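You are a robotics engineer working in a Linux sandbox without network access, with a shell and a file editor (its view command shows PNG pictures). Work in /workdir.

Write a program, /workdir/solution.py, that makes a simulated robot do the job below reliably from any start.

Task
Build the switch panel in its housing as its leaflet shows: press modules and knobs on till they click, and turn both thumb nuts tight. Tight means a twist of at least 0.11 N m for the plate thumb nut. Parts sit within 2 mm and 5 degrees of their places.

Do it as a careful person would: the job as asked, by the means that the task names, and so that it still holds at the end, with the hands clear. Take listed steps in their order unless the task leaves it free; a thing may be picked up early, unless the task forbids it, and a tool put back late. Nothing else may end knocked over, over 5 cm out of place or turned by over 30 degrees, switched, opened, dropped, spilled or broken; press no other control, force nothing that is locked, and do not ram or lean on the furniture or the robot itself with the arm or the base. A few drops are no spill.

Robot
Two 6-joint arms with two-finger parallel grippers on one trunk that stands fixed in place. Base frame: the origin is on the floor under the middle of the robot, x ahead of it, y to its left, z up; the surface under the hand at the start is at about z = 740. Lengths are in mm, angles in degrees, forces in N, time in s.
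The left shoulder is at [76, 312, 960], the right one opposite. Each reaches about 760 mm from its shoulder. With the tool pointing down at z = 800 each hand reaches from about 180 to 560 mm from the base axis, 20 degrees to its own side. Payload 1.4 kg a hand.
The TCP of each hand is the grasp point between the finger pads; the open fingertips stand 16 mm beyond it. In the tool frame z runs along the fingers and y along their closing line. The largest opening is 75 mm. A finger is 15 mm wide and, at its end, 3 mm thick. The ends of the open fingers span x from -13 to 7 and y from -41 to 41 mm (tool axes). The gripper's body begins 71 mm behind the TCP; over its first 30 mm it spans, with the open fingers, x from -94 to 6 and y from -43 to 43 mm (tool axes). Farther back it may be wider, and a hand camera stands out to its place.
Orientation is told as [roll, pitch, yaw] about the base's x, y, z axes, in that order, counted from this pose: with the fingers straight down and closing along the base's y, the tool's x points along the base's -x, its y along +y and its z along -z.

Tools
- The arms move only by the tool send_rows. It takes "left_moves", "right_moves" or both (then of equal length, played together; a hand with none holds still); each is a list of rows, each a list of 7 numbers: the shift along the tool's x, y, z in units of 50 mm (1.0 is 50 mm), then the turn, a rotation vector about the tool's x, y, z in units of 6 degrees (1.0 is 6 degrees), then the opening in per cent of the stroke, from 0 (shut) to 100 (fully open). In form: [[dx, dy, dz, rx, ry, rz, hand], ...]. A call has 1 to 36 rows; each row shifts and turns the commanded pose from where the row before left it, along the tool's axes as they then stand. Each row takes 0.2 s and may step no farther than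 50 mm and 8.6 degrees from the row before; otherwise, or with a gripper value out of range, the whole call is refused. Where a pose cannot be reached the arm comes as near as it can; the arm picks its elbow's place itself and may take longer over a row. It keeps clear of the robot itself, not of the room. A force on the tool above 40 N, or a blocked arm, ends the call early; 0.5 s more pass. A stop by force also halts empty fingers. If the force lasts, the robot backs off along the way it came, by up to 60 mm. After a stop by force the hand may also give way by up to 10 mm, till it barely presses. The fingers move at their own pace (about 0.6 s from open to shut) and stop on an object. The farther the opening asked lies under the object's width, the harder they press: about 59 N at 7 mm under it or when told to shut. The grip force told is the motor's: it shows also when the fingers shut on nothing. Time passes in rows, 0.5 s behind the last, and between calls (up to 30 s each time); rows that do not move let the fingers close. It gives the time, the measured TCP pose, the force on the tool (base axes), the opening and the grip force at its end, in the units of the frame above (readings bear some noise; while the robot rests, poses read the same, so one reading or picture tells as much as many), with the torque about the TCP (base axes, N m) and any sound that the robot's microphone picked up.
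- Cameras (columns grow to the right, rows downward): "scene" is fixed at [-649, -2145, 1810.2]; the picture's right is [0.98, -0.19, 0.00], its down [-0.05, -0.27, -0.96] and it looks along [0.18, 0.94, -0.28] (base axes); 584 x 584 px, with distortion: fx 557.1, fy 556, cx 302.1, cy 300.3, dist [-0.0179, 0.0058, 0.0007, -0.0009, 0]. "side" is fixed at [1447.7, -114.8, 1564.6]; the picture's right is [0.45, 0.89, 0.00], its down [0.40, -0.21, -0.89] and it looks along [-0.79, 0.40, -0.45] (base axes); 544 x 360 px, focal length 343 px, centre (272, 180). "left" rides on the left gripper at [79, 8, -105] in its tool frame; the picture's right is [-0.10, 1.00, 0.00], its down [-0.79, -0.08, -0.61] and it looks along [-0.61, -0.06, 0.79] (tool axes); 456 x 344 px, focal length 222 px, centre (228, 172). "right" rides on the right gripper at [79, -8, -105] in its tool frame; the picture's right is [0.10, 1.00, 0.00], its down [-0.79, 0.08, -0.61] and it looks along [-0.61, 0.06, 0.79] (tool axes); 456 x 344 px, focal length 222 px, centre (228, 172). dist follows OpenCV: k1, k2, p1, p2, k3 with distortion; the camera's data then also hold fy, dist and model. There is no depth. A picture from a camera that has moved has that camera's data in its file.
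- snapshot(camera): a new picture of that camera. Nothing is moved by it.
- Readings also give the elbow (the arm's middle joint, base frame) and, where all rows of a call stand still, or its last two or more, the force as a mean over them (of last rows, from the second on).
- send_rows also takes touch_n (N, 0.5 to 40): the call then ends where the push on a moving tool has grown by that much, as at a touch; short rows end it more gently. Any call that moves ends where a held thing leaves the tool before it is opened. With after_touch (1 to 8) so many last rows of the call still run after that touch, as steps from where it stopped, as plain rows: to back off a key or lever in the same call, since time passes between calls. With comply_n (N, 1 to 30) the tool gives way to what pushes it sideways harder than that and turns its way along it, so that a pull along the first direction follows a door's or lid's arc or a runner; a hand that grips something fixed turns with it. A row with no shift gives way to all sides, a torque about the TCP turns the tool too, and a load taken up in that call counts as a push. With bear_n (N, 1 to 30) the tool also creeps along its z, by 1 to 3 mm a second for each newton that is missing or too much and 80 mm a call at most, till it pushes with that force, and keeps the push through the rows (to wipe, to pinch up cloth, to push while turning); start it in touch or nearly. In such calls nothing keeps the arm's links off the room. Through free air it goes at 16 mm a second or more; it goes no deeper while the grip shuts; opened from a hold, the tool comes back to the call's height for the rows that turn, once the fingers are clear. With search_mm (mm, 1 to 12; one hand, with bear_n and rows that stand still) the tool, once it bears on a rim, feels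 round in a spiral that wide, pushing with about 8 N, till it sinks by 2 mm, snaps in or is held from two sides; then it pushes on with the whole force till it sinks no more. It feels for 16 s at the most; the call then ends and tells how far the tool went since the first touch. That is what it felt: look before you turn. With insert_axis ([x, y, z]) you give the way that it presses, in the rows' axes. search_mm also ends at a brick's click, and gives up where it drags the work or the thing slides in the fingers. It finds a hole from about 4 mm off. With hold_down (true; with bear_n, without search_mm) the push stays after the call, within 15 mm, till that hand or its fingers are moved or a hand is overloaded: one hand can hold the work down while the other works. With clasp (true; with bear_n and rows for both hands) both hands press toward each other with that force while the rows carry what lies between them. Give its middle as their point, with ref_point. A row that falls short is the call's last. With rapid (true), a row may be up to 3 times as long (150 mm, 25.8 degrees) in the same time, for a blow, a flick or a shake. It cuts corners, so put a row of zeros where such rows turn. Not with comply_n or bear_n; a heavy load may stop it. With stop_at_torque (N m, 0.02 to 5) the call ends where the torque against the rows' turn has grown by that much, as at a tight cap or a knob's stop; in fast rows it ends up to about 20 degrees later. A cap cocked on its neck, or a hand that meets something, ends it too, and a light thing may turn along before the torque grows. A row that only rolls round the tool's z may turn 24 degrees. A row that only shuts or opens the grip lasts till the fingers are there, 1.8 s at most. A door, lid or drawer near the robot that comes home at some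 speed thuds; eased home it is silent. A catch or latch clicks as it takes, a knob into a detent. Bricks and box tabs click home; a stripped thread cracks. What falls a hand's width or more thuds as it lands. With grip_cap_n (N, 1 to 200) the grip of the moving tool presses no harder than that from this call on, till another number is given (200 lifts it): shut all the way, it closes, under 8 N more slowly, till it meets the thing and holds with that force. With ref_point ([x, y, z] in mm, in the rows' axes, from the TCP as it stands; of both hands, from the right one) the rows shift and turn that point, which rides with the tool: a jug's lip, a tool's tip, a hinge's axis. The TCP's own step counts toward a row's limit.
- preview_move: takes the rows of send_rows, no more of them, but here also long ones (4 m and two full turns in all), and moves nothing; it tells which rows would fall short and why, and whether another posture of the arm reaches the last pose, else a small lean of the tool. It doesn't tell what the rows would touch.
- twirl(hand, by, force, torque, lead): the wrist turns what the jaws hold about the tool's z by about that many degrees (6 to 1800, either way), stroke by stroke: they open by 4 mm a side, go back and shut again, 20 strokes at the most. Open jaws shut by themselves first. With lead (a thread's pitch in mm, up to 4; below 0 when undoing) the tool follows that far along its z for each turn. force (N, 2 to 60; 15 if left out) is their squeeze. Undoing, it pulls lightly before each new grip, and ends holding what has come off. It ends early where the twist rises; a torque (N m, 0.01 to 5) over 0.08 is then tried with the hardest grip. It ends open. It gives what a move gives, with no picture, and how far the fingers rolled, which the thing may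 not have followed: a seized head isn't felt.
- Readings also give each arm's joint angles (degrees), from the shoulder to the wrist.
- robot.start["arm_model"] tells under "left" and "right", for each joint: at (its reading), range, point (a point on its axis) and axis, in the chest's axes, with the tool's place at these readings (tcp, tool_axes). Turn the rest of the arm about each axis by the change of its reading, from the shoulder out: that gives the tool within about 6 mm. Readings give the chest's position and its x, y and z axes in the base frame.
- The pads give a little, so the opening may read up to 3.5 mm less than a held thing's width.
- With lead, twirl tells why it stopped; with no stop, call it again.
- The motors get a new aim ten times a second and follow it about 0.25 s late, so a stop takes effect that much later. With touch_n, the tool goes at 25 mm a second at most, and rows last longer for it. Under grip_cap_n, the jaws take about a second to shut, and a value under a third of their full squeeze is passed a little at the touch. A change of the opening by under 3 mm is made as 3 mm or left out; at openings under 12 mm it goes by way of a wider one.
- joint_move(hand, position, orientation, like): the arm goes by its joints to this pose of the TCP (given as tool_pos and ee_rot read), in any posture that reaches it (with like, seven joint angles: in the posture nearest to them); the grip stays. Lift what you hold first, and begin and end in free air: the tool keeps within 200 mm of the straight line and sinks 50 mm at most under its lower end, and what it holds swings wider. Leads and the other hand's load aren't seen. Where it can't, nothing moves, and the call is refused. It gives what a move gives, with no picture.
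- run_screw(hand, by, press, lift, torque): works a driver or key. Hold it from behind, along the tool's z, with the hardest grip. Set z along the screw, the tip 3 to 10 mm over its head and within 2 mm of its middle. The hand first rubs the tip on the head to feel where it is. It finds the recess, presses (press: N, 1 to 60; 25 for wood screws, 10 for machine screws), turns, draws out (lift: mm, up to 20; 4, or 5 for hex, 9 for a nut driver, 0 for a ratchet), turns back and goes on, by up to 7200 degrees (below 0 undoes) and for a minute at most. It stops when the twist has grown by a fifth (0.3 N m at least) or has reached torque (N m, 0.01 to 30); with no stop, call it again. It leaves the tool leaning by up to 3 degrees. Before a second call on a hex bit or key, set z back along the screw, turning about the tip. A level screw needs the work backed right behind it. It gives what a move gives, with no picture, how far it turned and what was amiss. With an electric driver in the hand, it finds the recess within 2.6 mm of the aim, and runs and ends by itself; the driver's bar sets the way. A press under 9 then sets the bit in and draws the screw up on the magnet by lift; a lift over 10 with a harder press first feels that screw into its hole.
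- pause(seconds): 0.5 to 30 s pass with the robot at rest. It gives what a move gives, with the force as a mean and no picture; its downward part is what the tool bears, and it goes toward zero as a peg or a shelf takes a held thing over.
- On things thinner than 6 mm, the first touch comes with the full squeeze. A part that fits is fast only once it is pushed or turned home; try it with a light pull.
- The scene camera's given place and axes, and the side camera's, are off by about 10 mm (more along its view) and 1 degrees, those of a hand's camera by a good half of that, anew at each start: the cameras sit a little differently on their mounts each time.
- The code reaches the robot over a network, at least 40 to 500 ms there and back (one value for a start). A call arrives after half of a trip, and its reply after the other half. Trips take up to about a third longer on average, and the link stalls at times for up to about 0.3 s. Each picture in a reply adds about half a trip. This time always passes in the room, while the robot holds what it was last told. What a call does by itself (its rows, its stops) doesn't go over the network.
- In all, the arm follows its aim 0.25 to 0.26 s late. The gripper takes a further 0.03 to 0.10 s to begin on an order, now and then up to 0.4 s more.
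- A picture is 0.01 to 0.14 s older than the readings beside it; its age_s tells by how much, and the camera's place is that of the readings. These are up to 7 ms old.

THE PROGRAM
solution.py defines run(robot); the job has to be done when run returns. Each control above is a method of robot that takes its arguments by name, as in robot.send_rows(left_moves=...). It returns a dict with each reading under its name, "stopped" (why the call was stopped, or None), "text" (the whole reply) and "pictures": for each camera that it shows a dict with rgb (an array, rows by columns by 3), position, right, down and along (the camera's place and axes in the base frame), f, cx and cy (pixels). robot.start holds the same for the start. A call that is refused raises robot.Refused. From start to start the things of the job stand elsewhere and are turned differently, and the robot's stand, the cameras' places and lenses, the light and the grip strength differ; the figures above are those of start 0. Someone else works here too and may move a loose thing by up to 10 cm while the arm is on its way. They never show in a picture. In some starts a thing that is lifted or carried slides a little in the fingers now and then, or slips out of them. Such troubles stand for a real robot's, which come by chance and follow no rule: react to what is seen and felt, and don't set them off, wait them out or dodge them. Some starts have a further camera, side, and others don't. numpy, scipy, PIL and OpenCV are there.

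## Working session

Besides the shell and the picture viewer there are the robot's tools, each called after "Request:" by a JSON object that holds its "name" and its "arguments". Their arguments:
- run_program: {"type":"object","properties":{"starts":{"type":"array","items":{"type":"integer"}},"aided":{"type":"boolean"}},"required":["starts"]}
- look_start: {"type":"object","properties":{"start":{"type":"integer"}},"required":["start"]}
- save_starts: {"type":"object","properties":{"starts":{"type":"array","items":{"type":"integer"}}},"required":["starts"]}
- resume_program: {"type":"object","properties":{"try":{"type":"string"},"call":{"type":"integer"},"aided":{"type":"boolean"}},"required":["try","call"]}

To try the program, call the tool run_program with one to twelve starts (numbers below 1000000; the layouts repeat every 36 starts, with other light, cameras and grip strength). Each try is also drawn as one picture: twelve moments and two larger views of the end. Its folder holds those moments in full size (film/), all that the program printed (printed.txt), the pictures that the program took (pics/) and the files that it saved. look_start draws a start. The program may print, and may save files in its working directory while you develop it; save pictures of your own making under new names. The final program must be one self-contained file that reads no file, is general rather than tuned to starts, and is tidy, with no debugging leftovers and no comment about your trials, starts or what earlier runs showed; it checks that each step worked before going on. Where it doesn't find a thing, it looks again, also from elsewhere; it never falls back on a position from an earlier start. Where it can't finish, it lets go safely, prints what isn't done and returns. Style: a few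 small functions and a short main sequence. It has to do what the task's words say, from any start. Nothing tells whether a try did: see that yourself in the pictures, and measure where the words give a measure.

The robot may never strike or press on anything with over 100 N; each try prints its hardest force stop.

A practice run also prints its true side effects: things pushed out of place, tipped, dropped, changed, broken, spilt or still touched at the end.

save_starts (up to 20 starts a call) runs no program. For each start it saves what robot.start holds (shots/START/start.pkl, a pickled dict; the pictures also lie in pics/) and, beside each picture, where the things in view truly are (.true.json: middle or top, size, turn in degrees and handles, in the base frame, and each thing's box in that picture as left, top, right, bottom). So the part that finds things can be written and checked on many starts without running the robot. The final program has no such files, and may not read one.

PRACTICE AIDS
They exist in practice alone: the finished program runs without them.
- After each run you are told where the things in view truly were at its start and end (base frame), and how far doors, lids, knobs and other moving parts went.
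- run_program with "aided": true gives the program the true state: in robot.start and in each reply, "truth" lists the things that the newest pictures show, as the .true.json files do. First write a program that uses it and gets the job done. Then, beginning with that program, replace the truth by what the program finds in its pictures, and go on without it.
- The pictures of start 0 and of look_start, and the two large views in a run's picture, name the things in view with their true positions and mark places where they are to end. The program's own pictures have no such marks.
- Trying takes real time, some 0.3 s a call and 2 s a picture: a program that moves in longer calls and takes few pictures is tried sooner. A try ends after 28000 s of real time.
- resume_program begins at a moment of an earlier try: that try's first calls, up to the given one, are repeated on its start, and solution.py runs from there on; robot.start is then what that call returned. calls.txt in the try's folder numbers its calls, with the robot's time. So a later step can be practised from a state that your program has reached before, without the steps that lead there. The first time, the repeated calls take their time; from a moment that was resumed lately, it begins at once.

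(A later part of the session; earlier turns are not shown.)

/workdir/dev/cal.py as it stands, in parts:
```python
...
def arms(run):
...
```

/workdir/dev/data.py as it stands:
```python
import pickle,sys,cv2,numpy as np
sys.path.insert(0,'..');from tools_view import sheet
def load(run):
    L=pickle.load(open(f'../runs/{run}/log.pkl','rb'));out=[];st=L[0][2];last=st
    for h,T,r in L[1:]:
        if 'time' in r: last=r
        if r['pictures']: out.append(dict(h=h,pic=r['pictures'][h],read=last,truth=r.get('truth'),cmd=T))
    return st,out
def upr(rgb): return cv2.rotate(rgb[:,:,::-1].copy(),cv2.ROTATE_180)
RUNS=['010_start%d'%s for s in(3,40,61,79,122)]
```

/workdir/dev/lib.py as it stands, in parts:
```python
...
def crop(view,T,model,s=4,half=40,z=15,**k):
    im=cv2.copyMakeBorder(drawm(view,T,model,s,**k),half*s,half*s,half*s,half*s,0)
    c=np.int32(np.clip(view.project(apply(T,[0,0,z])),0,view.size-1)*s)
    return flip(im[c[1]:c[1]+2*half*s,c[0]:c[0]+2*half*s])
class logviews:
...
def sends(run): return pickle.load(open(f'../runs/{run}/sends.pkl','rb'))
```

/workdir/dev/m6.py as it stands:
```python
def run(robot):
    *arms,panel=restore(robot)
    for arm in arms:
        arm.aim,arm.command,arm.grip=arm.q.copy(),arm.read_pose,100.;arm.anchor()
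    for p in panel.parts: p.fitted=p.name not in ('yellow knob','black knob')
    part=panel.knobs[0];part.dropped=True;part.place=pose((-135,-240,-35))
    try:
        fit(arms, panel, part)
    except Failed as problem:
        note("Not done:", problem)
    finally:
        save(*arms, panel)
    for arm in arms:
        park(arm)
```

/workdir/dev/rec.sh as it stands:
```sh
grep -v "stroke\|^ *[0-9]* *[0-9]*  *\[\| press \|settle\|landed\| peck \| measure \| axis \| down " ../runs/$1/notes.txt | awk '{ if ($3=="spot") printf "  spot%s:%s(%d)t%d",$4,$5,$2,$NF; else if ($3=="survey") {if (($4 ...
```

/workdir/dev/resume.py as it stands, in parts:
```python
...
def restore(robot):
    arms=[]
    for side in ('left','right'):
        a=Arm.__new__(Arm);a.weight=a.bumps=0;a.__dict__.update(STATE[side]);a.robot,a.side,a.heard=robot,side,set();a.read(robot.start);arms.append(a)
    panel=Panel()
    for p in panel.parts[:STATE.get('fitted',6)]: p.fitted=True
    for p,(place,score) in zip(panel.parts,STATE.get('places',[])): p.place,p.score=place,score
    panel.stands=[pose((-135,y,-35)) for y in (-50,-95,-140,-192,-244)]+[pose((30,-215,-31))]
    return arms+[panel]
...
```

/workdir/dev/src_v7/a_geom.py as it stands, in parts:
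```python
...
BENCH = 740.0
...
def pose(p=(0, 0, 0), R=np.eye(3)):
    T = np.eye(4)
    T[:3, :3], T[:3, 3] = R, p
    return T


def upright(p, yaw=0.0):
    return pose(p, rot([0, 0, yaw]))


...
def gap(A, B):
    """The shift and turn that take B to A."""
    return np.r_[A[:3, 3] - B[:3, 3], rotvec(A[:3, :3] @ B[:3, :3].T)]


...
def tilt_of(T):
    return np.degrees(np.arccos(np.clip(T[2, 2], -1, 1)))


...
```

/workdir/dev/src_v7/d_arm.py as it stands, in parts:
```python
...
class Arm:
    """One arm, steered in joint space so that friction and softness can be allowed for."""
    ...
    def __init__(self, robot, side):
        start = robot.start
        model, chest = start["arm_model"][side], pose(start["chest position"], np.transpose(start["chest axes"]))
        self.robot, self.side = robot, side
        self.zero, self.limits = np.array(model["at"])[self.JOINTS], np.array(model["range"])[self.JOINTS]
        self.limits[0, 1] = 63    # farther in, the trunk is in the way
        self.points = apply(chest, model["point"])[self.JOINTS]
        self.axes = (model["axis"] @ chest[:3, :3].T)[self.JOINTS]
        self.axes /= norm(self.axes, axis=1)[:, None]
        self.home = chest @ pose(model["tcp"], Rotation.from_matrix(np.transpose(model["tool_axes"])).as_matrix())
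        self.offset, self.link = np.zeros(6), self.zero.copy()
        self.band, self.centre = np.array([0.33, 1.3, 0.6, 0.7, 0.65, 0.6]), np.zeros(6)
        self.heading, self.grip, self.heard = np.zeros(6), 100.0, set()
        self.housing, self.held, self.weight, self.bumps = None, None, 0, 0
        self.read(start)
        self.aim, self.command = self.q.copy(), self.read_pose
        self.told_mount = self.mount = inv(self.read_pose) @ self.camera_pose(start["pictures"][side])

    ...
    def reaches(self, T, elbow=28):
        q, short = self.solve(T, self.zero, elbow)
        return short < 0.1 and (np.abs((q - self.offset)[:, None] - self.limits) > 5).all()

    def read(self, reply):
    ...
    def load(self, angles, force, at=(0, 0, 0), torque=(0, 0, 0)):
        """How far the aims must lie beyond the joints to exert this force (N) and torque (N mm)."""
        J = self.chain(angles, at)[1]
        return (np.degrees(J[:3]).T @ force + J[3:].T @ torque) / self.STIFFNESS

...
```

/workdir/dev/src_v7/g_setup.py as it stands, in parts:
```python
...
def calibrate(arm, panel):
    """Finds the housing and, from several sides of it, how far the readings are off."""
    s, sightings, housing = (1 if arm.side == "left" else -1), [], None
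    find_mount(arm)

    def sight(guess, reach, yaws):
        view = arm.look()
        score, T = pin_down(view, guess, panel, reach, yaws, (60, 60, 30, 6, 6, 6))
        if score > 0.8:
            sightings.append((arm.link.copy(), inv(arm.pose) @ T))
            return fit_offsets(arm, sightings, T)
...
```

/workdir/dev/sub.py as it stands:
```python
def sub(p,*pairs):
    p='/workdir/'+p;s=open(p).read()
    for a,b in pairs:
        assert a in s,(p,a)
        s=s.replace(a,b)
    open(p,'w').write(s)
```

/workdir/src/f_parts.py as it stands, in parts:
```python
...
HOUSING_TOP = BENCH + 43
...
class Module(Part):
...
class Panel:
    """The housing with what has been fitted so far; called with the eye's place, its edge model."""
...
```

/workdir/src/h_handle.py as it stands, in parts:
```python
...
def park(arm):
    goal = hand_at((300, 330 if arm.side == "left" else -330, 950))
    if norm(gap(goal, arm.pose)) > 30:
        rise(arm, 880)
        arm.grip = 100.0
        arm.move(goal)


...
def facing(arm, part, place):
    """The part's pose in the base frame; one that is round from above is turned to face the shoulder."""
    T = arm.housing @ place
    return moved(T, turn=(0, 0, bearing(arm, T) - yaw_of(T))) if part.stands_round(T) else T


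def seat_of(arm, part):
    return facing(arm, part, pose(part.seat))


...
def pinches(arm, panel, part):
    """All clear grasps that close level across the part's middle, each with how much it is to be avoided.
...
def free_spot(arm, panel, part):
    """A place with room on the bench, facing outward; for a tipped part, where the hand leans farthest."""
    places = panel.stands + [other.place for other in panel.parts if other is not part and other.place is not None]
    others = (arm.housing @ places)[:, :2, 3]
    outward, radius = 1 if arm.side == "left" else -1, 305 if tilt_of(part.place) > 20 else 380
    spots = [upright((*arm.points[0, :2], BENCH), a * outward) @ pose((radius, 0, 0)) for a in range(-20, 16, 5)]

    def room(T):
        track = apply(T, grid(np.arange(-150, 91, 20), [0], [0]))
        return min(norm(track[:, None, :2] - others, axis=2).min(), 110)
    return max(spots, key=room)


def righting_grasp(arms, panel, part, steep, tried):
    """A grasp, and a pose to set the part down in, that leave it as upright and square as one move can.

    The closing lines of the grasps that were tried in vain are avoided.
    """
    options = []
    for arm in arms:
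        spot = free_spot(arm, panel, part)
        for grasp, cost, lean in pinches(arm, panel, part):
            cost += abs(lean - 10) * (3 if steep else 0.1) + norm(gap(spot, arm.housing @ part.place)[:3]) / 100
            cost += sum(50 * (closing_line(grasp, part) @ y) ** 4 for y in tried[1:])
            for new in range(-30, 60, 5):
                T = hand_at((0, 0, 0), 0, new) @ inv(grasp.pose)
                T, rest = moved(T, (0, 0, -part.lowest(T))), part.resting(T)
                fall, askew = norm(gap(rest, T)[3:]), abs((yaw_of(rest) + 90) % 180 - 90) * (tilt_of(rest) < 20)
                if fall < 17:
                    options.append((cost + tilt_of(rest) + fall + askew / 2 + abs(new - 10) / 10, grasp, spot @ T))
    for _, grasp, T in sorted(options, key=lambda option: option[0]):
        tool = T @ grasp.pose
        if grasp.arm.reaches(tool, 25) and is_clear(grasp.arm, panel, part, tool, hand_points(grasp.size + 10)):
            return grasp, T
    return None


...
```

```bash
cd /workdir/dev; cat > n10.py <<'E'
from lib import *
import os
for d in sorted(glob.glob('../runs/0[34][0-9]*')):
    if not os.path.exists(d+'/log.pkl') or int(d.split('/')[-1][:3])<38: continue
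    V=logviews(d.split('/')[-1]);o=d[8:]
    for side,s in (('left',1),('right',-1)):
        P=np.array([np.r_[(x['cam']@inv(x['mount']))[:3,3],x['link'][0]] for x in V.L if x['side']==side])
        if len(P): o+='  %s %s q0max %.0f'%(side,P[(P[:,1]*s).argmin(),:3].round(),P[:,3].max())
    print(o, open(d+'/notes.txt').read().count('REACH'))
E
python n10.py; python - <<'E'
import pickle
S=pickle.load(open('../runs/046_start2032/sends.pkl','rb'))
import numpy as np
np.set_printoptions(precision=1,suppress=True,linewidth=200)
for s in S:
    if 3450<s['time']<3480 or 3730<s['time']<3765: print(round(s['time']),s['side'],s['q0'],s['aims'][-1] if len(s['aims']) else '',s['q'],s['force'])
E
```

```text
038_start1015  left [531.   1. 836.] q0max 36  right [362. 120. 785.] q0max 62 0
038_start1016  left [595.  -9. 832.] q0max 38  right [461. 121. 783.] q0max 51 0
038_start1018  left [609.  39. 833.] q0max 33  right [397. 108. 786.] q0max 55 0
039_start2019  left [ 485. -112.  773.] q0max 44  right [462.  58. 783.] q0max 43 0
039_start2020  left [ 421. -129.  777.] q0max 50  right [549.  76. 842.] q0max 43 0
039_start2022  left [ 418. -119.  775.] q0max 50  right [349. 142. 787.] q0max 65 0
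039_start2041  left [ 472. -164.  775.] q0max 48  right [597.  89. 824.] q0max 42 0
040_start2017  left [ 439. -104.  773.] q0max 47  right [551.  43. 840.] q0max 40 3
040_start2018  left [ 414. -163.  776.] q0max 53  right [551.  33. 840.] q0max 39 0
040_start2027  left [ 433. -167.  777.] q0max 52  right [547.  87. 830.] q0max 44 0
040_start2033  left [ 421. -165.  776.] q0max 52  right [547.  94. 826.] q0max 44 0
040_start2035  left [592.  48. 833.] q0max 36  right [485.  81. 873.] q0max 44 0
040_start2045  left [ 477. -163.  779.] q0max 48  right [602.  76. 839.] q0max 41 0
041_start2021  left [ 438. -112.  774.] q0max 48  right [361.  90. 787.] q0max 60 0
041_start2023  left [ 427. -108.  775.] q0max 48  right [541.  43. 840.] q0max 40 0
041_start2024  left [ 427. -116.  775.] q0max 49  right [462. 120. 785.] q0max 51 0
041_start2030  left [ 414. -163.  776.] q0max 53  right [561.  28. 838.] q0max 39 0
041_start2032  left [ 418. -158.  774.] q0max 52  right [567.  31. 842.] q0max 39 0
041_start2046  left [ 424. -113.  777.] q0max 49  right [548.  35. 842.] q0max 40 0
041_start2048  left [416. -56. 775.] q0max 45  right [562.  35. 840.] q0max 39 0
041_start2071  left [ 424. -163.  779.] q0max 52  right [556.  96. 827.] q0max 44 0
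042_start2048  left [ 417. -163.  778.] q0max 52  right [533.  32. 840.] q0max 39 0
043_start2030  left [ 504. -242.  802.] q0max 63  right [359. -27. 899.] q0max 39 5
044_start2030  left [ 415. -163.  778.] q0max 53  right [594.  55. 844.] q0max 39 0
045_start2032  left [ 418. -157.  773.] q0max 52  right [538.  93. 814.] q0max 40 0
046_start2032  left [ 352. -284.  860.] q0max 65  right [360. -29. 902.] q0max 39 44
3452 right [-4.9 48.5 84.7 78.9 88.8  0.9] [ -4.4  16.3 113.3  51.6  89.6   1.2] [ -4.7  17.5 112.2  52.3  89.1   0.9] [ 5.9 -1.3  0.3]
3455 right [ -4.7  17.5 112.2  52.3  89.1   0.9] [ -4.3  14.8 109.1  57.   89.6   1.1] [ -4.8  15.8 109.6  56.7  89.    0.9] [ 0.3 -1.3 -2.9]
3458 right [ -4.8  15.8 109.6  56.7  89.    0.9] [ -6.5   2.1 107.9  71.5  89.6  -5.9] [ -6.2   2.5 109.1  70.6  89.1  -5.5] [-0.4  1.6 -2.5]
3464 left [ -6.4   2.8 108.4  67.1  90.   -1.2] [67.6 61.9 60.9  6.6 89.   4.5] [66.4 54.3 72.   5.  90.1  7.4] [-4.  12.   1.7]
3466 left [66.4 54.3 72.   5.  90.1  7.4] [66.7 48.7 68.  11.9 89.3  6.7] [66.5 53.3 69.4 12.7 89.9  6. ] [ 0.4  1.  -8.6]
3470 left [66.5 52.8 69.2 14.1 89.9  6.1] [67.6 61.9 60.9  5.6 89.   4.5] [66.6 55.2 67.1 12.2 90.   5.6] [-4.6 12.8  0.2]
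3473 left [66.6 55.2 67.1 12.2 90.   5.6] [66.9 50.5 62.8 18.5 89.2  5.1] [66.6 54.8 65.  17.5 89.5  5. ] [ 0.7  0.7 -8.2]
3474 left [66.6 54.8 65.  17.5 89.5  5. ] [66.9 50.7 60.9 22.9 88.9  4.5] [66.6 54.5 63.4 21.9 89.1  4.1] [ 0.2  2.3 -7.9]
3479 left [66.6 54.5 63.4 21.9 89.1  4.1] [ 13.    6.9 100.9  66.   91.6  17.6] [ 13.2   7.3 104.6  59.8  88.5  17. ] [-5.7  1.3 -2.7]
3733 right [ -4.9  35.4 113.1  36.2  88.8   0.7] [ -4.8  24.1 110.9  45.9  88.8   0.8] [ -5.   25.4 111.5  45.6  88.9   0.8] [ 2.1  0.2 -3.6]
3737 right [ -5.   25.4 111.5  45.6  88.9   0.8] [ -4.8  18.3 103.9  58.6  88.8   0.8] [ -4.8  19.6 104.3  58.3  88.9   0.8] [-0.6 -0.7 -2.8]
3739 right [ -4.8  19.6 104.3  58.3  88.9   0.8] [ -6.5   1.9 109.   71.5  89.6  -5.8] [ -6.2   2.4 108.3  71.1  89.   -5.4] [4.3 1.8 2.8]
3745 left [ -6.7   1.4 108.5  66.   91.6  -1.3] [65.8 62.9 54.  12.5 90.7  4.8] [63.3 56.4 61.5 10.8 91.3  7. ] [-5.2 18.2  3.6]
3747 left [63.3 56.4 61.5 10.8 91.3  7. ] [63.2 51.1 57.9 15.8 92.3  6.5] [63.6 55.6 59.3 17.3 92.   5.8] [ 1.3  5.3 -5.2]
3752 left [63.6 55.6 59.3 17.3 92.   5.8] [65.8 62.9 54.   8.7 90.7  4.8] [64.3 59.9 53.4 15.4 92.6  3.8] [-5.  25.3  0.8]
3754 left [64.4 59.9 53.4 15.4 92.8  3.9] [66.2 71.3 44.8  9.6 90.1  7.2] [64.3 62.1 48.4 19.3 93.2  3.9] [-6.4 27.5 -2.1]
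3759 left [64.3 62.1 48.4 19.3 93.2  3.9] [64.6 56.6 42.7 26.8 93.7  5.8] [64.5 60.1 49.2 22.8 93.9  4.3] [ 9.2 -9.4 -5.8]
3760 left [64.5 60.1 49.2 22.8 93.9  4.3] [ -7.1   3.1 105.5  71.1  92.7  -1. ] [64.6 60.1 49.1 23.  94.   4.4] [10.3 -9.6 -6.1]
3762 right [ -6.2   2.4 108.3  71.1  89.   -5.4] [ -5.3  -2.8 165.9 -29.4  89.6   1.2] [ -8.7   1.6 108.6  70.   99.3  -7.4] [ -0.5 -10.1   2.7]
3764 right [ -8.7   1.6 108.6  70.   99.3  -7.4] [ -5.3   4.  109.2  71.4  88.3  -4.8] [ -8.7   1.6 108.5  70.   99.3  -7.3] [  1.4 -11.    1.8]
```

```bash
cd /workdir/dev; cat > n11.py <<'E'
from lib import *
S=pickle.load(open('../runs/041_start2032/state7.pkl','rb'));arms=[]
for side in ('left','right'):
    a=Arm.__new__(Arm);a.__dict__.update(S[side]);a.side=side;arms.append(a)
panel=Panel()
for H in ((560,30),(560,80),(610,30),(610,80)):
  for arm in arms:
    arm.housing=pose((*H,HOUSING_TOP));o=''
    for part in panel.parts:
        got='-'
        for elbow, leans in ((44, (32, 35, 38, 41, 44)), (32, (38, 41, 44, 47)), (24, (44, 47, 50, 53, 56))):
            for lean in leans:
                seat, grasp = seat_of(arm, part), part.grasp(lean)
                places = [seat @ pose((0, 0, part.rim + 20))]+[seat @ upright((0, 0, 0), s * part.swing) for s in (1, -1)]
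                if got=='-' and all(arm.reaches(T @ grasp, elbow) for T in places): got='%d/%d'%(elbow,lean)
        o+=' %5s'%got
    print(H,'%5s'%arm.side,o)
print([p.name for p in panel.parts])
for arm in arms:
  outward=1 if arm.side=='left' else -1
  for r in (305,380):
    for a in range(-20,16,5):
        T=upright((*arm.points[0, :2], BENCH), a * outward) @ pose((r, 0, 0))
        ok=[]
        for b in arms:
          for part in (panel.modules[0],panel.knobs[0]):
            b.housing=np.eye(4);P=facing(b,part,pose(T[:3,3]))
            ok.append(sum(b.reaches(P@part.grasp(l),24) for l in range(32,57,3)))
        print(arm.side,r,a,T[:2,3],ok)
E
python n11.py
```

```text
(560, 30)  left  44/41 44/35 44/32 44/32 44/32 44/32 44/32 44/32 44/38 44/32 44/35 44/32
(560, 30) right  44/41 44/44 32/47 44/32 44/32 44/38 44/38 32/44 44/32 44/32 44/35 44/44
(560, 80)  left  44/32 44/32 44/32 44/32 44/32 44/32 44/32 44/32 44/32 44/32 44/32 44/32
(560, 80) right  32/44 24/50 24/56 44/35 44/41 32/44 32/44 24/53 44/35 44/35 44/41 32/47
(610, 30)  left  32/47 32/44 44/44 44/35 44/32 44/32 44/38 44/35 32/47 44/32 32/44 44/41
(610, 30) right  32/47 24/50 24/56 44/35 44/41 32/44 32/44 24/56 44/41 44/35 32/44 24/50
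(610, 80)  left  44/44 44/41 44/38 44/32 44/32 44/32 44/32 44/32 44/44 44/32 44/41 44/38
(610, 80) right  24/56     -     - 44/44 32/47 24/53 24/53     - 32/47 44/44 24/47 24/56
['blue module', 'white module', 'black module', 'green module', 'yellow module', 'red module', 'cover plate', 'thumb nut', 'thumb nut', 'yellow knob', 'blue knob', 'black knob']
left 305 -20 [346.83 195.56] [np.int64(9), np.int64(8), np.int64(0), np.int64(0)]
left 305 -15 [354.83 220.94] [np.int64(9), np.int64(8), np.int64(0), np.int64(0)]
left 305 -10 [360.59 246.91] [np.int64(8), np.int64(8), np.int64(0), np.int64(0)]
left 305 -5 [364.06 273.29] [np.int64(8), np.int64(8), np.int64(0), np.int64(0)]
left 305 0 [365.22 299.88] [np.int64(8), np.int64(8), np.int64(0), np.int64(0)]
left 305 5 [364.06 326.46] [np.int64(8), np.int64(8), np.int64(0), np.int64(0)]
left 305 10 [360.59 352.84] [np.int64(8), np.int64(8), np.int64(0), np.int64(0)]
left 305 15 [354.83 378.82] [np.int64(9), np.int64(8), np.int64(0), np.int64(0)]
left 380 -20 [417.3  169.91] [np.int64(9), np.int64(9), np.int64(0), np.int64(9)]
left 380 -15 [427.27 201.52] [np.int64(9), np.int64(9), np.int64(0), np.int64(9)]
left 380 -10 [434.45 233.89] [np.int64(9), np.int64(9), np.int64(0), np.int64(7)]
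left 380 -5 [438.77 266.76] [np.int64(9), np.int64(9), np.int64(0), np.int64(4)]
left 380 0 [440.22 299.88] [np.int64(9), np.int64(9), np.int64(0), np.int64(2)]
left 380 5 [438.77 333.  ] [np.int64(9), np.int64(9), np.int64(0), np.int64(0)]
left 380 10 [434.45 365.86] [np.int64(9), np.int64(9), np.int64(0), np.int64(0)]
left 380 15 [427.27 398.23] [np.int64(9), np.int64(9), np.int64(0), np.int64(0)]
right 305 -20 [ 346.59 -195.81] [np.int64(9), np.int64(9), np.int64(9), np.int64(8)]
right 305 -15 [ 354.59 -221.18] [np.int64(4), np.int64(9), np.int64(8), np.int64(8)]
right 305 -10 [ 360.35 -247.16] [np.int64(0), np.int64(9), np.int64(8), np.int64(8)]
right 305 -5 [ 363.82 -273.54] [np.int64(0), np.int64(7), np.int64(8), np.int64(8)]
right 305 0 [ 364.98 -300.12] [np.int64(0), np.int64(5), np.int64(7), np.int64(8)]
right 305 5 [ 363.82 -326.71] [np.int64(0), np.int64(3), np.int64(8), np.int64(8)]
right 305 10 [ 360.35 -353.09] [np.int64(0), np.int64(1), np.int64(8), np.int64(8)]
right 305 15 [ 354.59 -379.06] [np.int64(0), np.int64(0), np.int64(8), np.int64(8)]
right 380 -20 [ 417.06 -170.16] [np.int64(8), np.int64(9), np.int64(9), np.int64(9)]
right 380 -15 [ 427.03 -201.77] [np.int64(3), np.int64(9), np.int64(9), np.int64(9)]
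right 380 -10 [ 434.21 -234.14] [np.int64(0), np.int64(7), np.int64(9), np.int64(9)]
right 380 -5 [ 438.53 -267.  ] [np.int64(0), np.int64(4), np.int64(9), np.int64(9)]
right 380 0 [ 439.98 -300.12] [np.int64(0), np.int64(2), np.int64(9), np.int64(9)]
right 380 5 [ 438.53 -333.24] [np.int64(0), np.int64(0), np.int64(9), np.int64(9)]
right 380 10 [ 434.21 -366.11] [np.int64(0), np.int64(0), np.int64(9), np.int64(9)]
right 380 15 [ 427.03 -398.48] [np.int64(0), np.int64(0), np.int64(9), np.int64(9)]
```

```bash
cd /workdir/dev; grep -n '"left" else' ../src/*.py; cat > /tmp/ed.py <<'E'
import sys;sys.path.insert(0,'/workdir/dev')
from sub import sub as S
def sub(p,a,b): S('src/'+p+'.py',(a,b))
sub('d_arm','self.robot, self.side = robot, side\n','self.robot, self.side, self.outward = robot, side, 1 if side == "left" else -1\n')
sub('g_setup','s, sightings, housing = (1 if arm.side == "left" else -1), [], None','s, sightings, housing = arm.outward, [], None')
sub('h_handle','(300, 330 if arm.side == "left" else -330, 950)','(300, 330 * arm.outward, 950)')
sub('h_handle','''    outward, radius = 1 if arm.side == "left" else -1, 305 if tilt_of(part.place) > 20 else 380
    spots = [upright((*arm.points[0, :2], BENCH), a * outward)''','''    radius = 305 if tilt_of(part.place) > 20 else 380
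    spots = [upright((*arm.points[0, :2], BENCH), a * arm.outward)''')
sub('h_handle','''    The closing lines of the grasps that were tried in vain are avoided.
    """
    options = []
    for arm in arms:
        spot = free_spot(arm, panel, part)
        for grasp, cost, lean in pinches(arm, panel, part):
            cost += abs(lean - 10) * (3 if steep else 0.1) + norm(gap(spot, arm.housing @ part.place)[:3]) / 100
''','''    An arm keeps to its own side, and one that reaches the seat is preferred.
    The closing lines of the grasps that were tried in vain are avoided.
    """
    options = []
    for arm in arms:
        spot, here = free_spot(arm, panel, part), arm.housing @ part.place
        detour = norm(gap(spot, here)[:3]) / 100 + 100 * (not arm.reaches(seat_of(arm, part) @ part.grasp(50)))
        for grasp, cost, lean in pinches(arm, panel, part) if here[1, 3] * arm.outward > -150 else ():
            cost += detour + abs(lean - 10) * (3 if steep else 0.1)
''')
E
python /tmp/ed.py; python - <<'E'
import pickle
S=pickle.load(open('../runs/041_start2032/state7.pkl','rb'));print(S['left']['limits'],S['right']['limits'])
S=pickle.load(open('../shots/0/start.pkl','rb'));print(S['arm_model']['left']['range'])
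E
```

```text
../src/g_setup.py:33:    s, sightings, housing = (1 if arm.side == "left" else -1), [], None
../src/h_handle.py:21:    goal = hand_at((300, 330 if arm.side == "left" else -330, 950))
../src/h_handle.py:178:    outward, radius = 1 if arm.side == "left" else -1, 305 if tilt_of(part.place) > 20 else 380
[[ -63.  120.]
 [ -88.  118.]
 [   2.  175.]
 [ -88.   88.]
 [   2.  178.]
 [-118.  118.]] [[-120.   63.]
 [ -88.  118.]
 [   2.  175.]
 [ -88.   88.]
 [   2.  178.]
 [-118.  118.]]
[[-148.0, 173.0], [-88.0, 118.0], [0.0, 0.0], [2.0, 175.0], [-88.0, 88.0], [2.0, 178.0], [-118.0, 118.0]]
```

```bash
cd /workdir/dev; sed -i "s/a.robot,a.side,a.heard=robot,side,set();/a.robot,a.side,a.heard=robot,side,set();a.outward=1 if side=='left' else -1;a.limits[0]=-148,63;/" resume.py; python resume.py 045_start2032 m6.py
```

```text
1391 3141.3 s send_rows
```

Request:
{"name": "resume_program", "arguments": {"try": "045_start2032", "call": 1391}}

```text
start 2032: the program ran to its end; ended at 3747 s after 277 calls; force stops 0; side effects: none; picture: runs/047_start2032/film.png
truly, at the start (base frame, mm): brass cover plate middle [590.0, -185.0, 760.0], turned -90.0 degrees; black dimmer module middle [636.0, 266.0, 764.0], turned -102.0 degrees; white switch module middle [461.0, 319.0, 760.0], turned -116.0 degrees; blue dimmer module middle [369.0, 105.0, 764.0], turned -92.0 degrees; red switch module middle [552.0, 275.0, 760.0], turned -79.0 degrees; yellow dimmer module middle [571.0, 177.0, 764.0], turned -89.0 degrees; green switch module middle [403.0, 153.0, 760.0], turned -83.0 degrees; plate thumb nut middle [425.0, -6.0, 755.0], turned -90.0 degrees; plate thumb nut middle [414.0, -53.0, 755.0], turned -93.0 degrees; black dimmer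 knob middle [425.0, -110.0, 756.0], turned -90.0 degrees; blue dimmer knob middle [425.0, -162.0, 756.0], turned -90.0 degrees; yellow dimmer knob middle [423.0, -228.0, 756.0], turned -85.0 degrees
truly, at the end (base frame, mm): brass cover plate middle [560.0, 30.0, 792.0], turned -89.0 degrees; black dimmer module middle [594.0, 61.0, 783.0], turned -90.0 degrees; white switch module middle [594.0, 30.0, 779.0], turned -90.0 degrees; red switch module middle [526.0, 61.0, 779.0], turned -90.0 degrees; yellow dimmer module middle [526.0, 30.0, 783.0], turned -90.0 degrees; green switch module middle [526.0, -1.0, 779.0], turned -90.0 degrees; plate thumb nut middle [560.0, 90.0, 794.0], turned -82.0 degrees; black dimmer knob middle [576.0, 32.0, 805.0], turned 154.0 degrees; yellow dimmer knob middle [526.0, 30.0, 806.0], turned -169.0 degrees; copper lock lever middle [415.0, -530.0, 757.0], turned -90.0 degrees; black lock lever middle [470.0, -530.0, 757.0], turned -90.0 degrees; brass lock lever middle [525.0, -530.0, 757.0], turned -90.0 degrees; water pipe leaflet middle [420.0, 696.0, 873.0], turned 180.0 degrees
```

```bash
cd /workdir/dev; sh rec.sh 047_start2032 | cut -c1-330 | head -60
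```

```text
   0  -1 ===== yellow knob  [sv0 0.23 [-129.4 -236.1 -29.1] t84]  [sv4 0.28 [-133.6 -229.8 -25. t84]
3205  12 righting right 23 84.78 43.51 lean 55.00 -> [358.8 -326.3 740. ] 0.00 -5.00  spot40:-0.01(13)t84  [sv14 0.13 [-129.3 -235.1 -29.4] t84]  [sv18 0.16 [-134.8 -230.1 -23.4] t84]
3281  26 righting right 23 84.79 38.04 lean 55.00 -> [358.8 -326.3 740. ] 0.00 -5.00  spot40:0.09(27)t84
3294  27 NOGRASP [-92.3 -208.7 -41.7] 84.85  [sv38 0.07 [-131.2 -234.7 -27.8] t84]  [sv42 0.10 [-133.9 -229.9 -24.5] t84]  [sv46 0.13 [-81.7 -16.3 10.7] t83]
3400  50 righting left 23 83.84 -0.19 lean 10.00 -> [340. 198. 751.9] 83.83 -20.00  spot40:-0.62(51)t85  [sv54 0.04 [-78.5 -23.3 6.5] t83]  [sv55 0.04 [-138.1 -244.7 -36.3] t0]  [sv59 0.05 [-128.1 -245.5 -34.6] t85]  [sv63 0.06 [-133.3 -229.8 -24.8] t84]
3472  64 righting right 17 84.78 40.73 lean 10.00 -> [366.3 -317.9 752. ] 85.00 85.00  spot40:0.14(65)t84
3481  65 righting right 17 84.87 -3.58 lean 10.00 -> [364.8 -335.8 752. ] 85.00 -95.00  spot40:0.08(66)t84
3492  66 righting right 23 84.80 29.42 lean 10.00 -> [374.5 -327.6 752. ] 85.00 -5.00  spot40:0.36(67)t84  spot23:0.12(68)t84  spot8:0.12(69)t84
3517  69 shut right 26.30
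3532  69 righting right 23 84.88 -5.94 lean 50.00 -> [359.6 -326.3 741. ] 5.00 -5.00  spot40:0.32(70)t179
3540  70 righting right 23 179.78 179.53 lean 25.00 -> [366. -326.9 754.8] 100.00 -5.00  spot40:0.31(71)t179  spot23:0.22(72)t179  spot8:0.11(73)t179
3595  73 shut right 22.50
3614  73 righting right 23 85.33 -5.96 lean 25.00 -> [369.9 -327.2 742.1] 10.22 -5.01  spot40:0.18(74)t85  spot23:0.35(75)t85  spot8:0.22(76)t85
3646  76 shut right 23.10  spot40:0.34(77)t0  spot23:0.34(78)t0  spot8:0.27(79)t0
3685  79 shut right 22.50
3736  82 pressed -5.29 [0.8 0.4 1. -0.1 -0.4 -0.1] {'snap'}
```

```bash
cd /workdir/dev; cat m4.py m1.py build.sh; ls ../runs | tr '\n' ' '
```

```text
def drop(arms,panel,part,f):
    g=pick(arms,panel,part);arm=g.arm
    goal=over_seat(arm,part,-25,0,part.rim+40);d=gap(goal,arm.pose)
    arm.move(moved(arm.pose,d[:3]*f,d[3:]*f))
    arm.held,arm.weight=None,0;arm.grip=min(100.,(part.size+6)/.75)
    arm.move(moved(arm.pose,rng.normal(size=3)*[15,15,0]+[0,0,10],rng.normal(size=3)*4));arm.jaws(75)
    part.score,part.dropped=0,True
    note('DROPPED',part.name,f,(inv(arm.housing)@arm.pose)[:3,3],truth(arm.robot,part.colour if part.colour!='steel' else 'plate'))
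def run(robot):
    global rng
    rng=np.random.default_rng(int(abs(robot.start['left_tool_pos'][0])*10))
    arms, panel = [Arm(robot, "left"), Arm(robot, "right")], Panel()
    try:
        for arm in reversed(arms):
            calibrate(sole(arms, arm), panel)
            survey(arm, panel, panel.parts)
        for part in panel.modules:
            try:
                drop(arms,panel,part,rng.uniform(0,0.3))
                fit(arms, panel, part)
            except Failed as p:
                note('FAILED',p);break
            checkpoint(arms, panel)
    finally:
        save(*arms, panel)
    for arm in arms:
        park(arm)
_run=run
def run(robot):
    try: _run(robot)
    finally: dump()
_withdraw=withdraw
def withdraw(arms,panel):
    save(*arms,panel);_withdraw(arms,panel)
    print('t',NOW[0])
#!/bin/sh
# usage: build.sh experiment.py
cat /workdir/src/[a-y]_*.py /workdir/dev/hooks.py "$1" > /workdir/solution.py
003_start9 004_start0 005_start0 006_start0 007_start0 008_start0 008_start41 009_start0 010_start122 010_start3 010_start40 010_start61 010_start79 011_start0 011_start40 012_start0 013_start0 014_start0 015_start0 016_start0 016_start40 016_start61 017_start0 018_start0 019_start0 020_start0 021_start0 022_start0 023_start140 023_start169 024_start140 025_start140 026_start140 027_start140 028_start169 029_start169 030_start169 031_start1009 031_start1010 031_start1012 031_start1013 031_start1014 031_start1033 032_start1014 033_start1015 033_start1016 033_start1018 033_start1019 033_start1020 033_start1021 033_start1022 033_start1023 033_start1024 033_start1026 033_start1027 033_start1028 034_start1042 035_start1010 035_start1014 036_start1010 036_start1015 036_start1016 036_start1018 037_start1010 037_start1015 037_start1016 037_start1018 038_start1015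 038_start1016 038_start1018 039_start2019 039_start2020 039_start2022 039_start2041 040_start2017 040_start2018 040_start2027 040_start2033 040_start2035 040_start2045 041_start2021 041_start2023 041_start2024 041_start2030 041_start2032 041_start2046 041_start2048 041_start2071 042_start2048 043_start2030 044_start2030 045_start2032 046_start2032 047_start2032 
```

```bash
cd /workdir/dev; sed -i "s/        for part in panel.modules:/        panel.stands = [part.place for part in panel.parts if part.stand and part.score > 0]\n        for part in panel.modules:/; s/                note('FAILED',p);break/                note('FAILED',p)/" m4.py; sh build.sh m4.py
```

```text
(no output)
```

Request:
{"name": "run_program", "arguments": {"starts": [1016,1018], "aided": true}}

```text
start 1016: the program ran to its end; ended at 1235 s after 588 calls; force stops 0; side effects: none; picture: runs/048_start1016/film.png
truly, at the start (base frame, mm): brass cover plate middle [590.0, -185.0, 760.0], turned -90.0 degrees; black dimmer module middle [603.0, 240.0, 764.0], turned -61.0 degrees; white switch module middle [389.0, 275.0, 760.0], turned -108.0 degrees; blue dimmer module middle [459.0, 118.0, 764.0], turned -62.0 degrees; red switch module middle [630.0, 336.0, 760.0], turned -112.0 degrees; yellow dimmer module middle [562.0, 153.0, 764.0], turned -105.0 degrees; green switch module middle [453.0, 209.0, 760.0], turned -100.0 degrees; plate thumb nut middle [427.0, -20.0, 755.0], turned -90.0 degrees; plate thumb nut middle [433.0, -66.0, 755.0], turned -93.0 degrees; black dimmer knob middle [425.0, -110.0, 756.0], turned -90.0 degrees; blue dimmer knob middle [420.0, -175.0, 756.0], turned -92.0 degrees; yellow dimmer knob middle [425.0, -214.0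, 756.0], turned -90.0 degrees; water pipe leaflet middle [420.0, 696.0, 873.0], turned 180.0 degrees
truly, at the end (base frame, mm): brass cover plate middle [590.0, -185.0, 760.0], turned -90.0 degrees; black dimmer module middle [594.0, 61.0, 783.0], turned 90.0 degrees; white switch module middle [594.0, 30.0, 779.0], turned 90.0 degrees; blue dimmer module middle [594.0, -1.0, 783.0], turned 90.0 degrees; red switch module middle [526.0, 60.0, 779.0], turned 90.0 degrees; yellow dimmer module middle [526.0, 29.0, 783.0], turned 90.0 degrees; green switch module middle [526.0, -1.0, 779.0], turned -90.0 degrees; plate thumb nut middle [427.0, -20.0, 755.0], turned -90.0 degrees; plate thumb nut middle [433.0, -66.0, 755.0], turned -93.0 degrees; black dimmer knob middle [425.0, -110.0, 756.0], turned -90.0 degrees; blue dimmer knob middle [420.0, -175.0, 756.0], turned -92.0 degrees; yellow dimmer knob middle [425.0, -214.0, 756.0], turned -90.0 degrees; copper lock lever middle [415.0, -530.0, 757.0], turned -90.0 degrees; black lock lever middle [470.0, -530.0, 757.0], turned -90.0 degrees; brass lock lever middle [525.0, -530.0, 757.0], turned -90.0 degrees; dead bolt middle [600.0, -506.0, 748.0], turned -90.0 degrees

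start 1018: the program ran to its end; ended at 905 s after 472 calls; force stops 0; side effects: none; picture: runs/048_start1018/film.png
truly, at the start (base frame, mm): brass cover plate middle [590.0, -185.0, 760.0], turned -90.0 degrees; black dimmer module middle [597.0, 219.0, 764.0], turned -78.0 degrees; white switch module middle [481.0, 294.0, 760.0], turned -65.0 degrees; blue dimmer module middle [401.0, 112.0, 764.0], turned -60.0 degrees; red switch module middle [554.0, 325.0, 760.0], turned -93.0 degrees; yellow dimmer module middle [516.0, 145.0, 764.0], turned -65.0 degrees; green switch module middle [489.0, 210.0, 760.0], turned -72.0 degrees; plate thumb nut middle [425.0, -6.0, 755.0], turned -90.0 degrees; plate thumb nut middle [421.0, -43.0, 755.0], turned -91.0 degrees; black dimmer knob middle [423.0, -94.0, 756.0], turned -87.0 degrees; blue dimmer knob middle [420.0, -147.0, 756.0], turned -87.0 degrees; yellow dimmer knob middle [425.0, -214.0, 756.0], turned -90.0 degrees; water pipe leaflet middle [420.0, 696.0, 873.0], turned 180.0 degrees
truly, at the end (base frame, mm): brass cover plate middle [590.0, -185.0, 760.0], turned -90.0 degrees; black dimmer module middle [594.0, 61.0, 783.0], turned 90.0 degrees; white switch module middle [594.0, 30.0, 779.0], turned 90.0 degrees; blue dimmer module middle [594.0, -1.0, 783.0], turned -90.0 degrees; red switch module middle [526.0, 61.0, 779.0], turned -90.0 degrees; yellow dimmer module middle [526.0, 30.0, 783.0], turned -90.0 degrees; green switch module middle [526.0, -1.0, 779.0], turned -89.0 degrees; plate thumb nut middle [425.0, -6.0, 755.0], turned -90.0 degrees; plate thumb nut middle [421.0, -43.0, 755.0], turned -91.0 degrees; black dimmer knob middle [423.0, -94.0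, 756.0], turned -87.0 degrees; blue dimmer knob middle [420.0, -147.0, 756.0], turned -87.0 degrees; yellow dimmer knob middle [425.0, -214.0, 756.0], turned -90.0 degrees; copper lock lever middle [415.0, -530.0, 757.0], turned -90.0 degrees; black lock lever middle [470.0, -530.0, 757.0], turned -90.0 degrees; brass lock lever middle [525.0, -530.0, 757.0], turned -90.0 degrees; dead bolt middle [600.0, -506.0, 748.0], turned -90.0 degrees
```

```bash
cd /workdir/dev; for r in 048_start1016 048_start1018; do sh rec.sh $r | grep -v "stir\|heard" | cut -c1-260 | head -90; done
```

```text
   2  -1 mount 0.96
  21   4 calibrated right 5 [-0. 0.3 -0.4 -0.9 0.5 0.4] [566.3 32.8 783. ] 0.18
  45   9 mount 0.91
  66  14 calibrated left 5 [0. 0.3 -0.6 -0.9 -2. 0.1] [565.6 20. 783. ] -1.02  spot40:0.37(16)t0  spot23:0.34(17)t0  spot8:0.29(18)t0
  95  18 shut right 20.20
 104  18 DROPPED blue module 0.03 [-88.4 51.1 108.3] [([466.0, 158.0, 753.0], -49.0, 85, [738.0, 769.0]), ([42
 104  18 ===== blue module  [sv19 0.29 [-81.5 111.5 -34.9] t85]  [sv20 0.38 [-79.4 113.2 -35.6] t85]
 114  20 righting left 44 85.00 42.50 lean 10.00 -> [375.6 384.3 751.3] 85.00 105.00  spot40:0.39(21)t85  spot23:0.34(22)t85  spot8:0.28(23)t85
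 140  23 shut left 47.00
 155  23 righting left 44 85.00 -73.81 lean 50.00 -> [351.6 377.9 741. ] 5.00 -75.00  spot40:0.25(24)t85  spot23:0.06(25)t85  spot8:0.34(26)t85
 184  26 shut left 47.20  spot40:0.33(27)t0  spot23:0.31(28)t0  spot8:0.32(29)t0
 231  29 shut left 20.00
 266  31 pressed -3.77 [2.6 0.5 1.3 0.6 -0.7 0.1] {'snap'}  spot40:0.30(32)t0  spot23:0.34(33)t0  spot8:0.33(34)t0
 290  34 shut left 20.20
 298  34 DROPPED white module 0.08 [-150.9 227.1 100.3] [([402.0, 219.0, 753.0], -73.0, 85, [738.0, 768.0])]
 298  34 ===== white module  [sv35 0.30 [-167.6 208. -33.3] t84]
 301  35 righting left 38.50 84.93 16.06 lean 10.00 -> [364. 346.4 751.3] 85.00 5.00  spot40:0.26(36)t84  spot23:0.16(37)t84  spot8:0.32(38)t84
 328  38 shut left 40.20
 342  38 righting left 44 84.94 5.95 lean 15.00 -> [367. 326.6 742.9] 15.00 95.00  spot40:0.36(39)t84  spot23:0.34(40)t84  spot8:0.19(41)t84
 371  41 shut left 47.20  spot40:0.30(42)t0  spot23:0.23(43)t0  spot8:0.27(44)t0
 422  44 shut left 20.20
 454  46 pressed -2.87 [0.5 -0.6 1.6 0.7 -0.6 -0.4] {'snap'}  spot40:0.24(47)t0  spot23:0.21(48)t0  spot8:0.32(49)t0
 481  49 shut left 20.00
 489  49 DROPPED black module 0.22 [15.3 176.7 94.4] [([438.0, 306.0, 753.0], 35.0, 85, [738.0, 769.0]), ([425
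 489  49 ===== black module  [sv50 0.45 [-105.3 288.8 -35.7] t84]
 493  50 righting left 44 84.91 -54.97 lean 50.00 -> [360.7 326.1 741. ] 5.00 -85.00  spot40:0.31(51)t84  spot23:0.29(52)t84  spot8:0.29(53)t84
 522  53 shut left 47.00  spot40:0.28(54)t0  spot23:0.29(55)t0  spot8:0.38(56)t0
 567  56 shut left 20.20
 597  58 pressed -3.43 [1.6 0.2 1. 0.5 -0.5 0.1] {'snap'}  spot40:0.42(59)t0  spot23:0.27(60)t0  spot8:0.36(61)t0
 625  61 shut left 20.20
 634  61 DROPPED green module 0.23 [-87.1 120.4 97.7] [([455.0, 192.0, 753.0], -85.0, 85, [738.0, 768.0])]
 634  61 ===== green module  [sv62 0.33 [-107.1 141.4 -34.9] t85]
 637  62 righting left 44 85.21 4.06 lean 10.00 -> [367.1 188.1 751.3] 85.00 70.00  spot40:0.40(63)t85  spot23:0.29(64)t85  spot8:0.23(65)t85
 672  65 shut left 47.00
 689  65 righting left 44 85.06 73.20 lean 50.00 -> [343.7 196.6 741. ] 5.00 70.00  spot40:0.25(66)t85  spot23:0.36(67)t85  spot8:0.31(68)t85
 721  68 shut left 47.00  spot40:0.31(69)t0  spot23:0.22(70)t0  spot8:0.34(71)t0
 772  71 shut left 20.00
 813  73 pressed -3.14 [0. -1. 0.5 -0.1 -0.5 -0.4] {'snap'}  spot40:0.33(74)t0  spot23:0.33(75)t0  spot8:0.38(76)t0
 836  76 shut left 20.00
 843  76 DROPPED yellow module 0.02 [27.3 123.8 104.9] [([557.0, 235.0, 753.0], 162.0, 85, [738.0, 769.0]), ([
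 843  76 ===== yellow module  [sv77 0.33 [-28.1 213.9 -37.7] t84]
 847  77 righting left 44 84.95 74.13 lean 10.00 -> [329.6 201.7 751.3] 85.00 70.00  spot40:0.34(78)t84  spot23:0.27(79)t84  spot8:0.24(80)t84
 876  80 shut left 47.00
 893  80 righting left 44 84.96 72.25 lean 30.00 -> [354.4 192.7 740. ] 0.00 70.00  spot40:0.41(81)t84  spot23:0.29(82)t84  spot8:0.32(83)t84
 924  83 shut left 47.00  spot40:0.28(84)t0  spot23:0.20(85)t0  spot8:0.38(86)t0
 977  86 shut left 20.00
1015  88 pressed -1.48 [1.5 -0.2 1.8 0.6 -0.6 -0.4] {'snap'}  spot40:0.31(89)t0  spot23:0.40(90)t0  spot8:0.40(91)t0
1041  91 shut left 20.20
1049  91 DROPPED red module 0.11 [36.8 291.3 112. ] [([650.0, 346.0, 753.0], -141.0, 85, [738.0, 768.0])]
1049  91 ===== red module  [sv92 0.23 [68.3 303.4 -33.6] t84]  [sv93 0.34 [75.1 306.8 -36.5] t84]
1056  93 righting left 44 84.91 -53.34 lean 35.00 -> [333.4 200.3 751.3] 85.00 -110.00  spot40:0.31(94)t84  spot23:0.29(95)t84  spot8:0.23(96)t84
1090  96 shut left 47.20
1109  96 righting left 44 84.83 71.32 lean 30.00 -> [354.4 192.7 740. ] 0.00 70.00  spot40:0.38(97)t84  spot23:0.36(98)t84  spot8:0.31(99)t84
1138  99 shut left 47.00  spot40:0.23(100)t0  spot23:0.24(101)t0  spot8:0.32(102)t0
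1189 102 shut left 20.20
1224 104 pressed -3.32 [1. -1.4 1.5 0.4 -0.2 -0.7] {'snap'}

   2  -1 mount 0.94
  21   4 calibrated right 5 [-0. 0.2 -0.4 1.7 1.8 -0.9] [559.4 24.1 783. ] -0.71
  44   9 mount 0.90
  63  14 calibrated left 5 [-0. 0.1 -0.5 -2.2 2.6 0.1] [577.6 35.5 783. ] 0.09  spot40:0.34(16)t0  spot23:0.28(17)t0  spot8:0.23(18)t0
  90  18 shut right 20.00
  98  18 DROPPED blue module 0.21 [-129. 73. 105.6] [([441.0, 90.0, 764.0], -68.0, 0, [740.0, 789.0]), ([420.0
  98  18 ===== blue module  [sv19 0.40 [-120.3 58.5 -46.6] t0]  spot40:0.40(20)t0  spot23:0.37(21)t0  spot8:0.37(22)t0
 133  22 shut right 20.40
 158  24 pressed -5.44 [2.3 0.6 1.2 -0.2 -0.4 0.1] {'snap'}  spot40:0.25(25)t0  spot23:0.30(26)t0  spot8:0.31(27)t0
 187  27 shut left 20.00
 195  27 DROPPED white module 0.21 [-61.2 183.4 96.2] [([374.0, 305.0, 763.0], 90.0, 82, [737.0, 790.0])]
 195  27 ===== white module  [sv28 0.25 [-211.1 274.5 -20.8] t82]  [sv31 0.33 [-209.7 277.5 -24. t82]
 209  31 righting left 23 82.20 -0.52 lean 25.00 -> [371.2 327.1 740.8] 2.20 5.00  spot40:0.44(32)t82  spot23:0.28(33)t82  spot8:0.18(34)t82
 237  34 shut left 25.90  spot40:0.32(35)t0  spot23:0.31(36)t0  spot8:0.28(37)t0
 276  37 shut left 20.00
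 322  39 pressed -8.32 [0.4 -0.1 -0.5 0.1 -0.2 -0.1] {'snap'}  spot40:0.36(40)t0  spot23:0.42(41)t0  spot8:0.35(42)t0
 353  42 shut left 20.00
 360  42 DROPPED black module 0.00 [18.7 161.8 101.1] [([466.0, 306.0, 753.0], 11.0, 85, [738.0, 769.0]), ([42
 360  42 ===== black module  [sv43 0.45 [-121.2 269.8 -33.6] t85]
 364  43 righting left 44 85.16 -78.40 lean 10.00 -> [345.6 324.9 751.3] 85.00 -85.00  spot40:0.39(44)t85  spot23:0.32(45)t85  spot8:0.26(46)t85
 388  46 shut left 47.00
 402  46 righting left 44 85.17 -84.97 lean 25.00 -> [370.2 327. 741. ] 5.00 -85.00  spot40:0.29(47)t85  spot23:0.23(48)t85  spot8:0.33(49)t85
 426  49 shut left 47.00  spot40:0.27(50)t0  spot23:0.32(51)t0  spot8:0.32(52)t0
 471  52 shut left 20.00
 511  54 pressed -5.69 [0.8 0.2 0.4 0.6 -0.3 -0. ] {'snap'}  spot40:0.30(55)t0  spot23:0.33(56)t0  spot8:0.38(57)t0
 534  57 shut left 20.00
 542  57 DROPPED green module 0.19 [-100.7 159.1 102.7] [([521.0, 191.0, 763.0], -70.0, 82, [737.0, 790.0])]
 542  57 ===== green module  [sv58 0.17 [-65.5 155.2 -21.4] t82]  [sv59 0.28 [-54.3 153.4 -30.5] t82]  [sv60 0.35 [-54.7 152.4 -29.7] t82]
 552  60 righting left 38.50 82.48 19.67 lean 10.00 -> [358.6 227.1 760.4] 82.20 80.00  spot40:0.34(61)t82  spot23:0.26(62)t82  spot8:0.23(63)t82
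 579  63 shut left 39.60
 593  63 righting left 23 82.34 79.80 lean 15.00 -> [364.2 246.2 744.4] 12.20 -10.00  spot40:0.36(64)t82  spot23:0.33(65)t82  spot8:0.23(66)t82
 621  66 shut left 26.30  spot40:0.32(67)t0  spot23:0.33(68)t0  spot8:0.31(69)t0
 664  69 shut left 20.00
 695  71 pressed -3.35 [1. -0.8 0.3 -0.4 -0.5 0.3] {'snap'}  spot40:0.40(72)t0  spot23:0.37(73)t0  spot8:0.38(74)t0
 716  74 shut left 20.00
 724  74 DROPPED yellow module 0.04 [-80.8 98.5 99. ] [([501.0, 143.0, 764.0], -72.0, 0, [740.0, 789.0]), ([42
 724  74 ===== yellow module  [sv75 0.34 [-60.1 111.7 -47. t0]  spot40:0.33(76)t0  spot23:0.31(77)t0  spot8:0.38(78)t0
 750  78 shut left 20.00
 775  80 pressed -1.88 [-0.4 -0.6 1.4 0.3 -0.5 -0. ] {'snap'}  spot40:0.39(81)t0  spot23:0.40(82)t0  spot8:0.35(83)t0
 806  83 shut left 25.50  spot40:0.32(84)t0  spot23:0.42(85)t0  spot8:0.32(86)t0
 826  86 shut left 20.40
 834  86 DROPPED red module 0.04 [-42.4 317.1 111.6] [([553.0, 314.0, 760.0], -93.0, 0, [740.0, 781.0])]
 834  86 ===== red module  [sv88 0.32 [-8.2 285. -43.1] t0]  spot40:0.34(89)t0  spot23:0.37(90)t0  spot8:0.36(91)t0
 864  91 shut left 20.00
 895  93 pressed -3.21 [2. -0.3 -0.2 -0. -0.2 -0.3] {'snap'}
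```

```bash
cd /workdir/dev; cat > n12.py <<'E'
from lib import *
ims=[]
def add(run,k,col,dropped=True,half=34,s=5):
    v=logviews(run)[k];p=Module(col);p.dropped=dropped
    f=max(p.spot(v,v.d['housing']),key=lambda o:o[0]);T=f[1]
    px=norm(T[:3,3]-v.cam[:3,3])/v.f;h=int(36/px)
    im=crop(v,T,lambda e:p(e)[:0],4,h,20);ims.append(cv2.resize(im,(300,300),interpolation=cv2.INTER_CUBIC))
for k in (36,37,38,39,40,41): add('048_start1016',k,'white')
for k in (63,64,65,66,67,68): add('048_start1016',k,'green')
for k in (61,62,63,64,65,66): add('048_start1018',k,'green')
for k in (21,22,23,24,25,26): add('048_start1016',k,'blue')
cv2.imwrite('../v/a.png',np.vstack([np.hstack(ims[i:i+6]) for i in range(0,len(ims),6)]))
E
python n12.py
```

```text
(no output)
```

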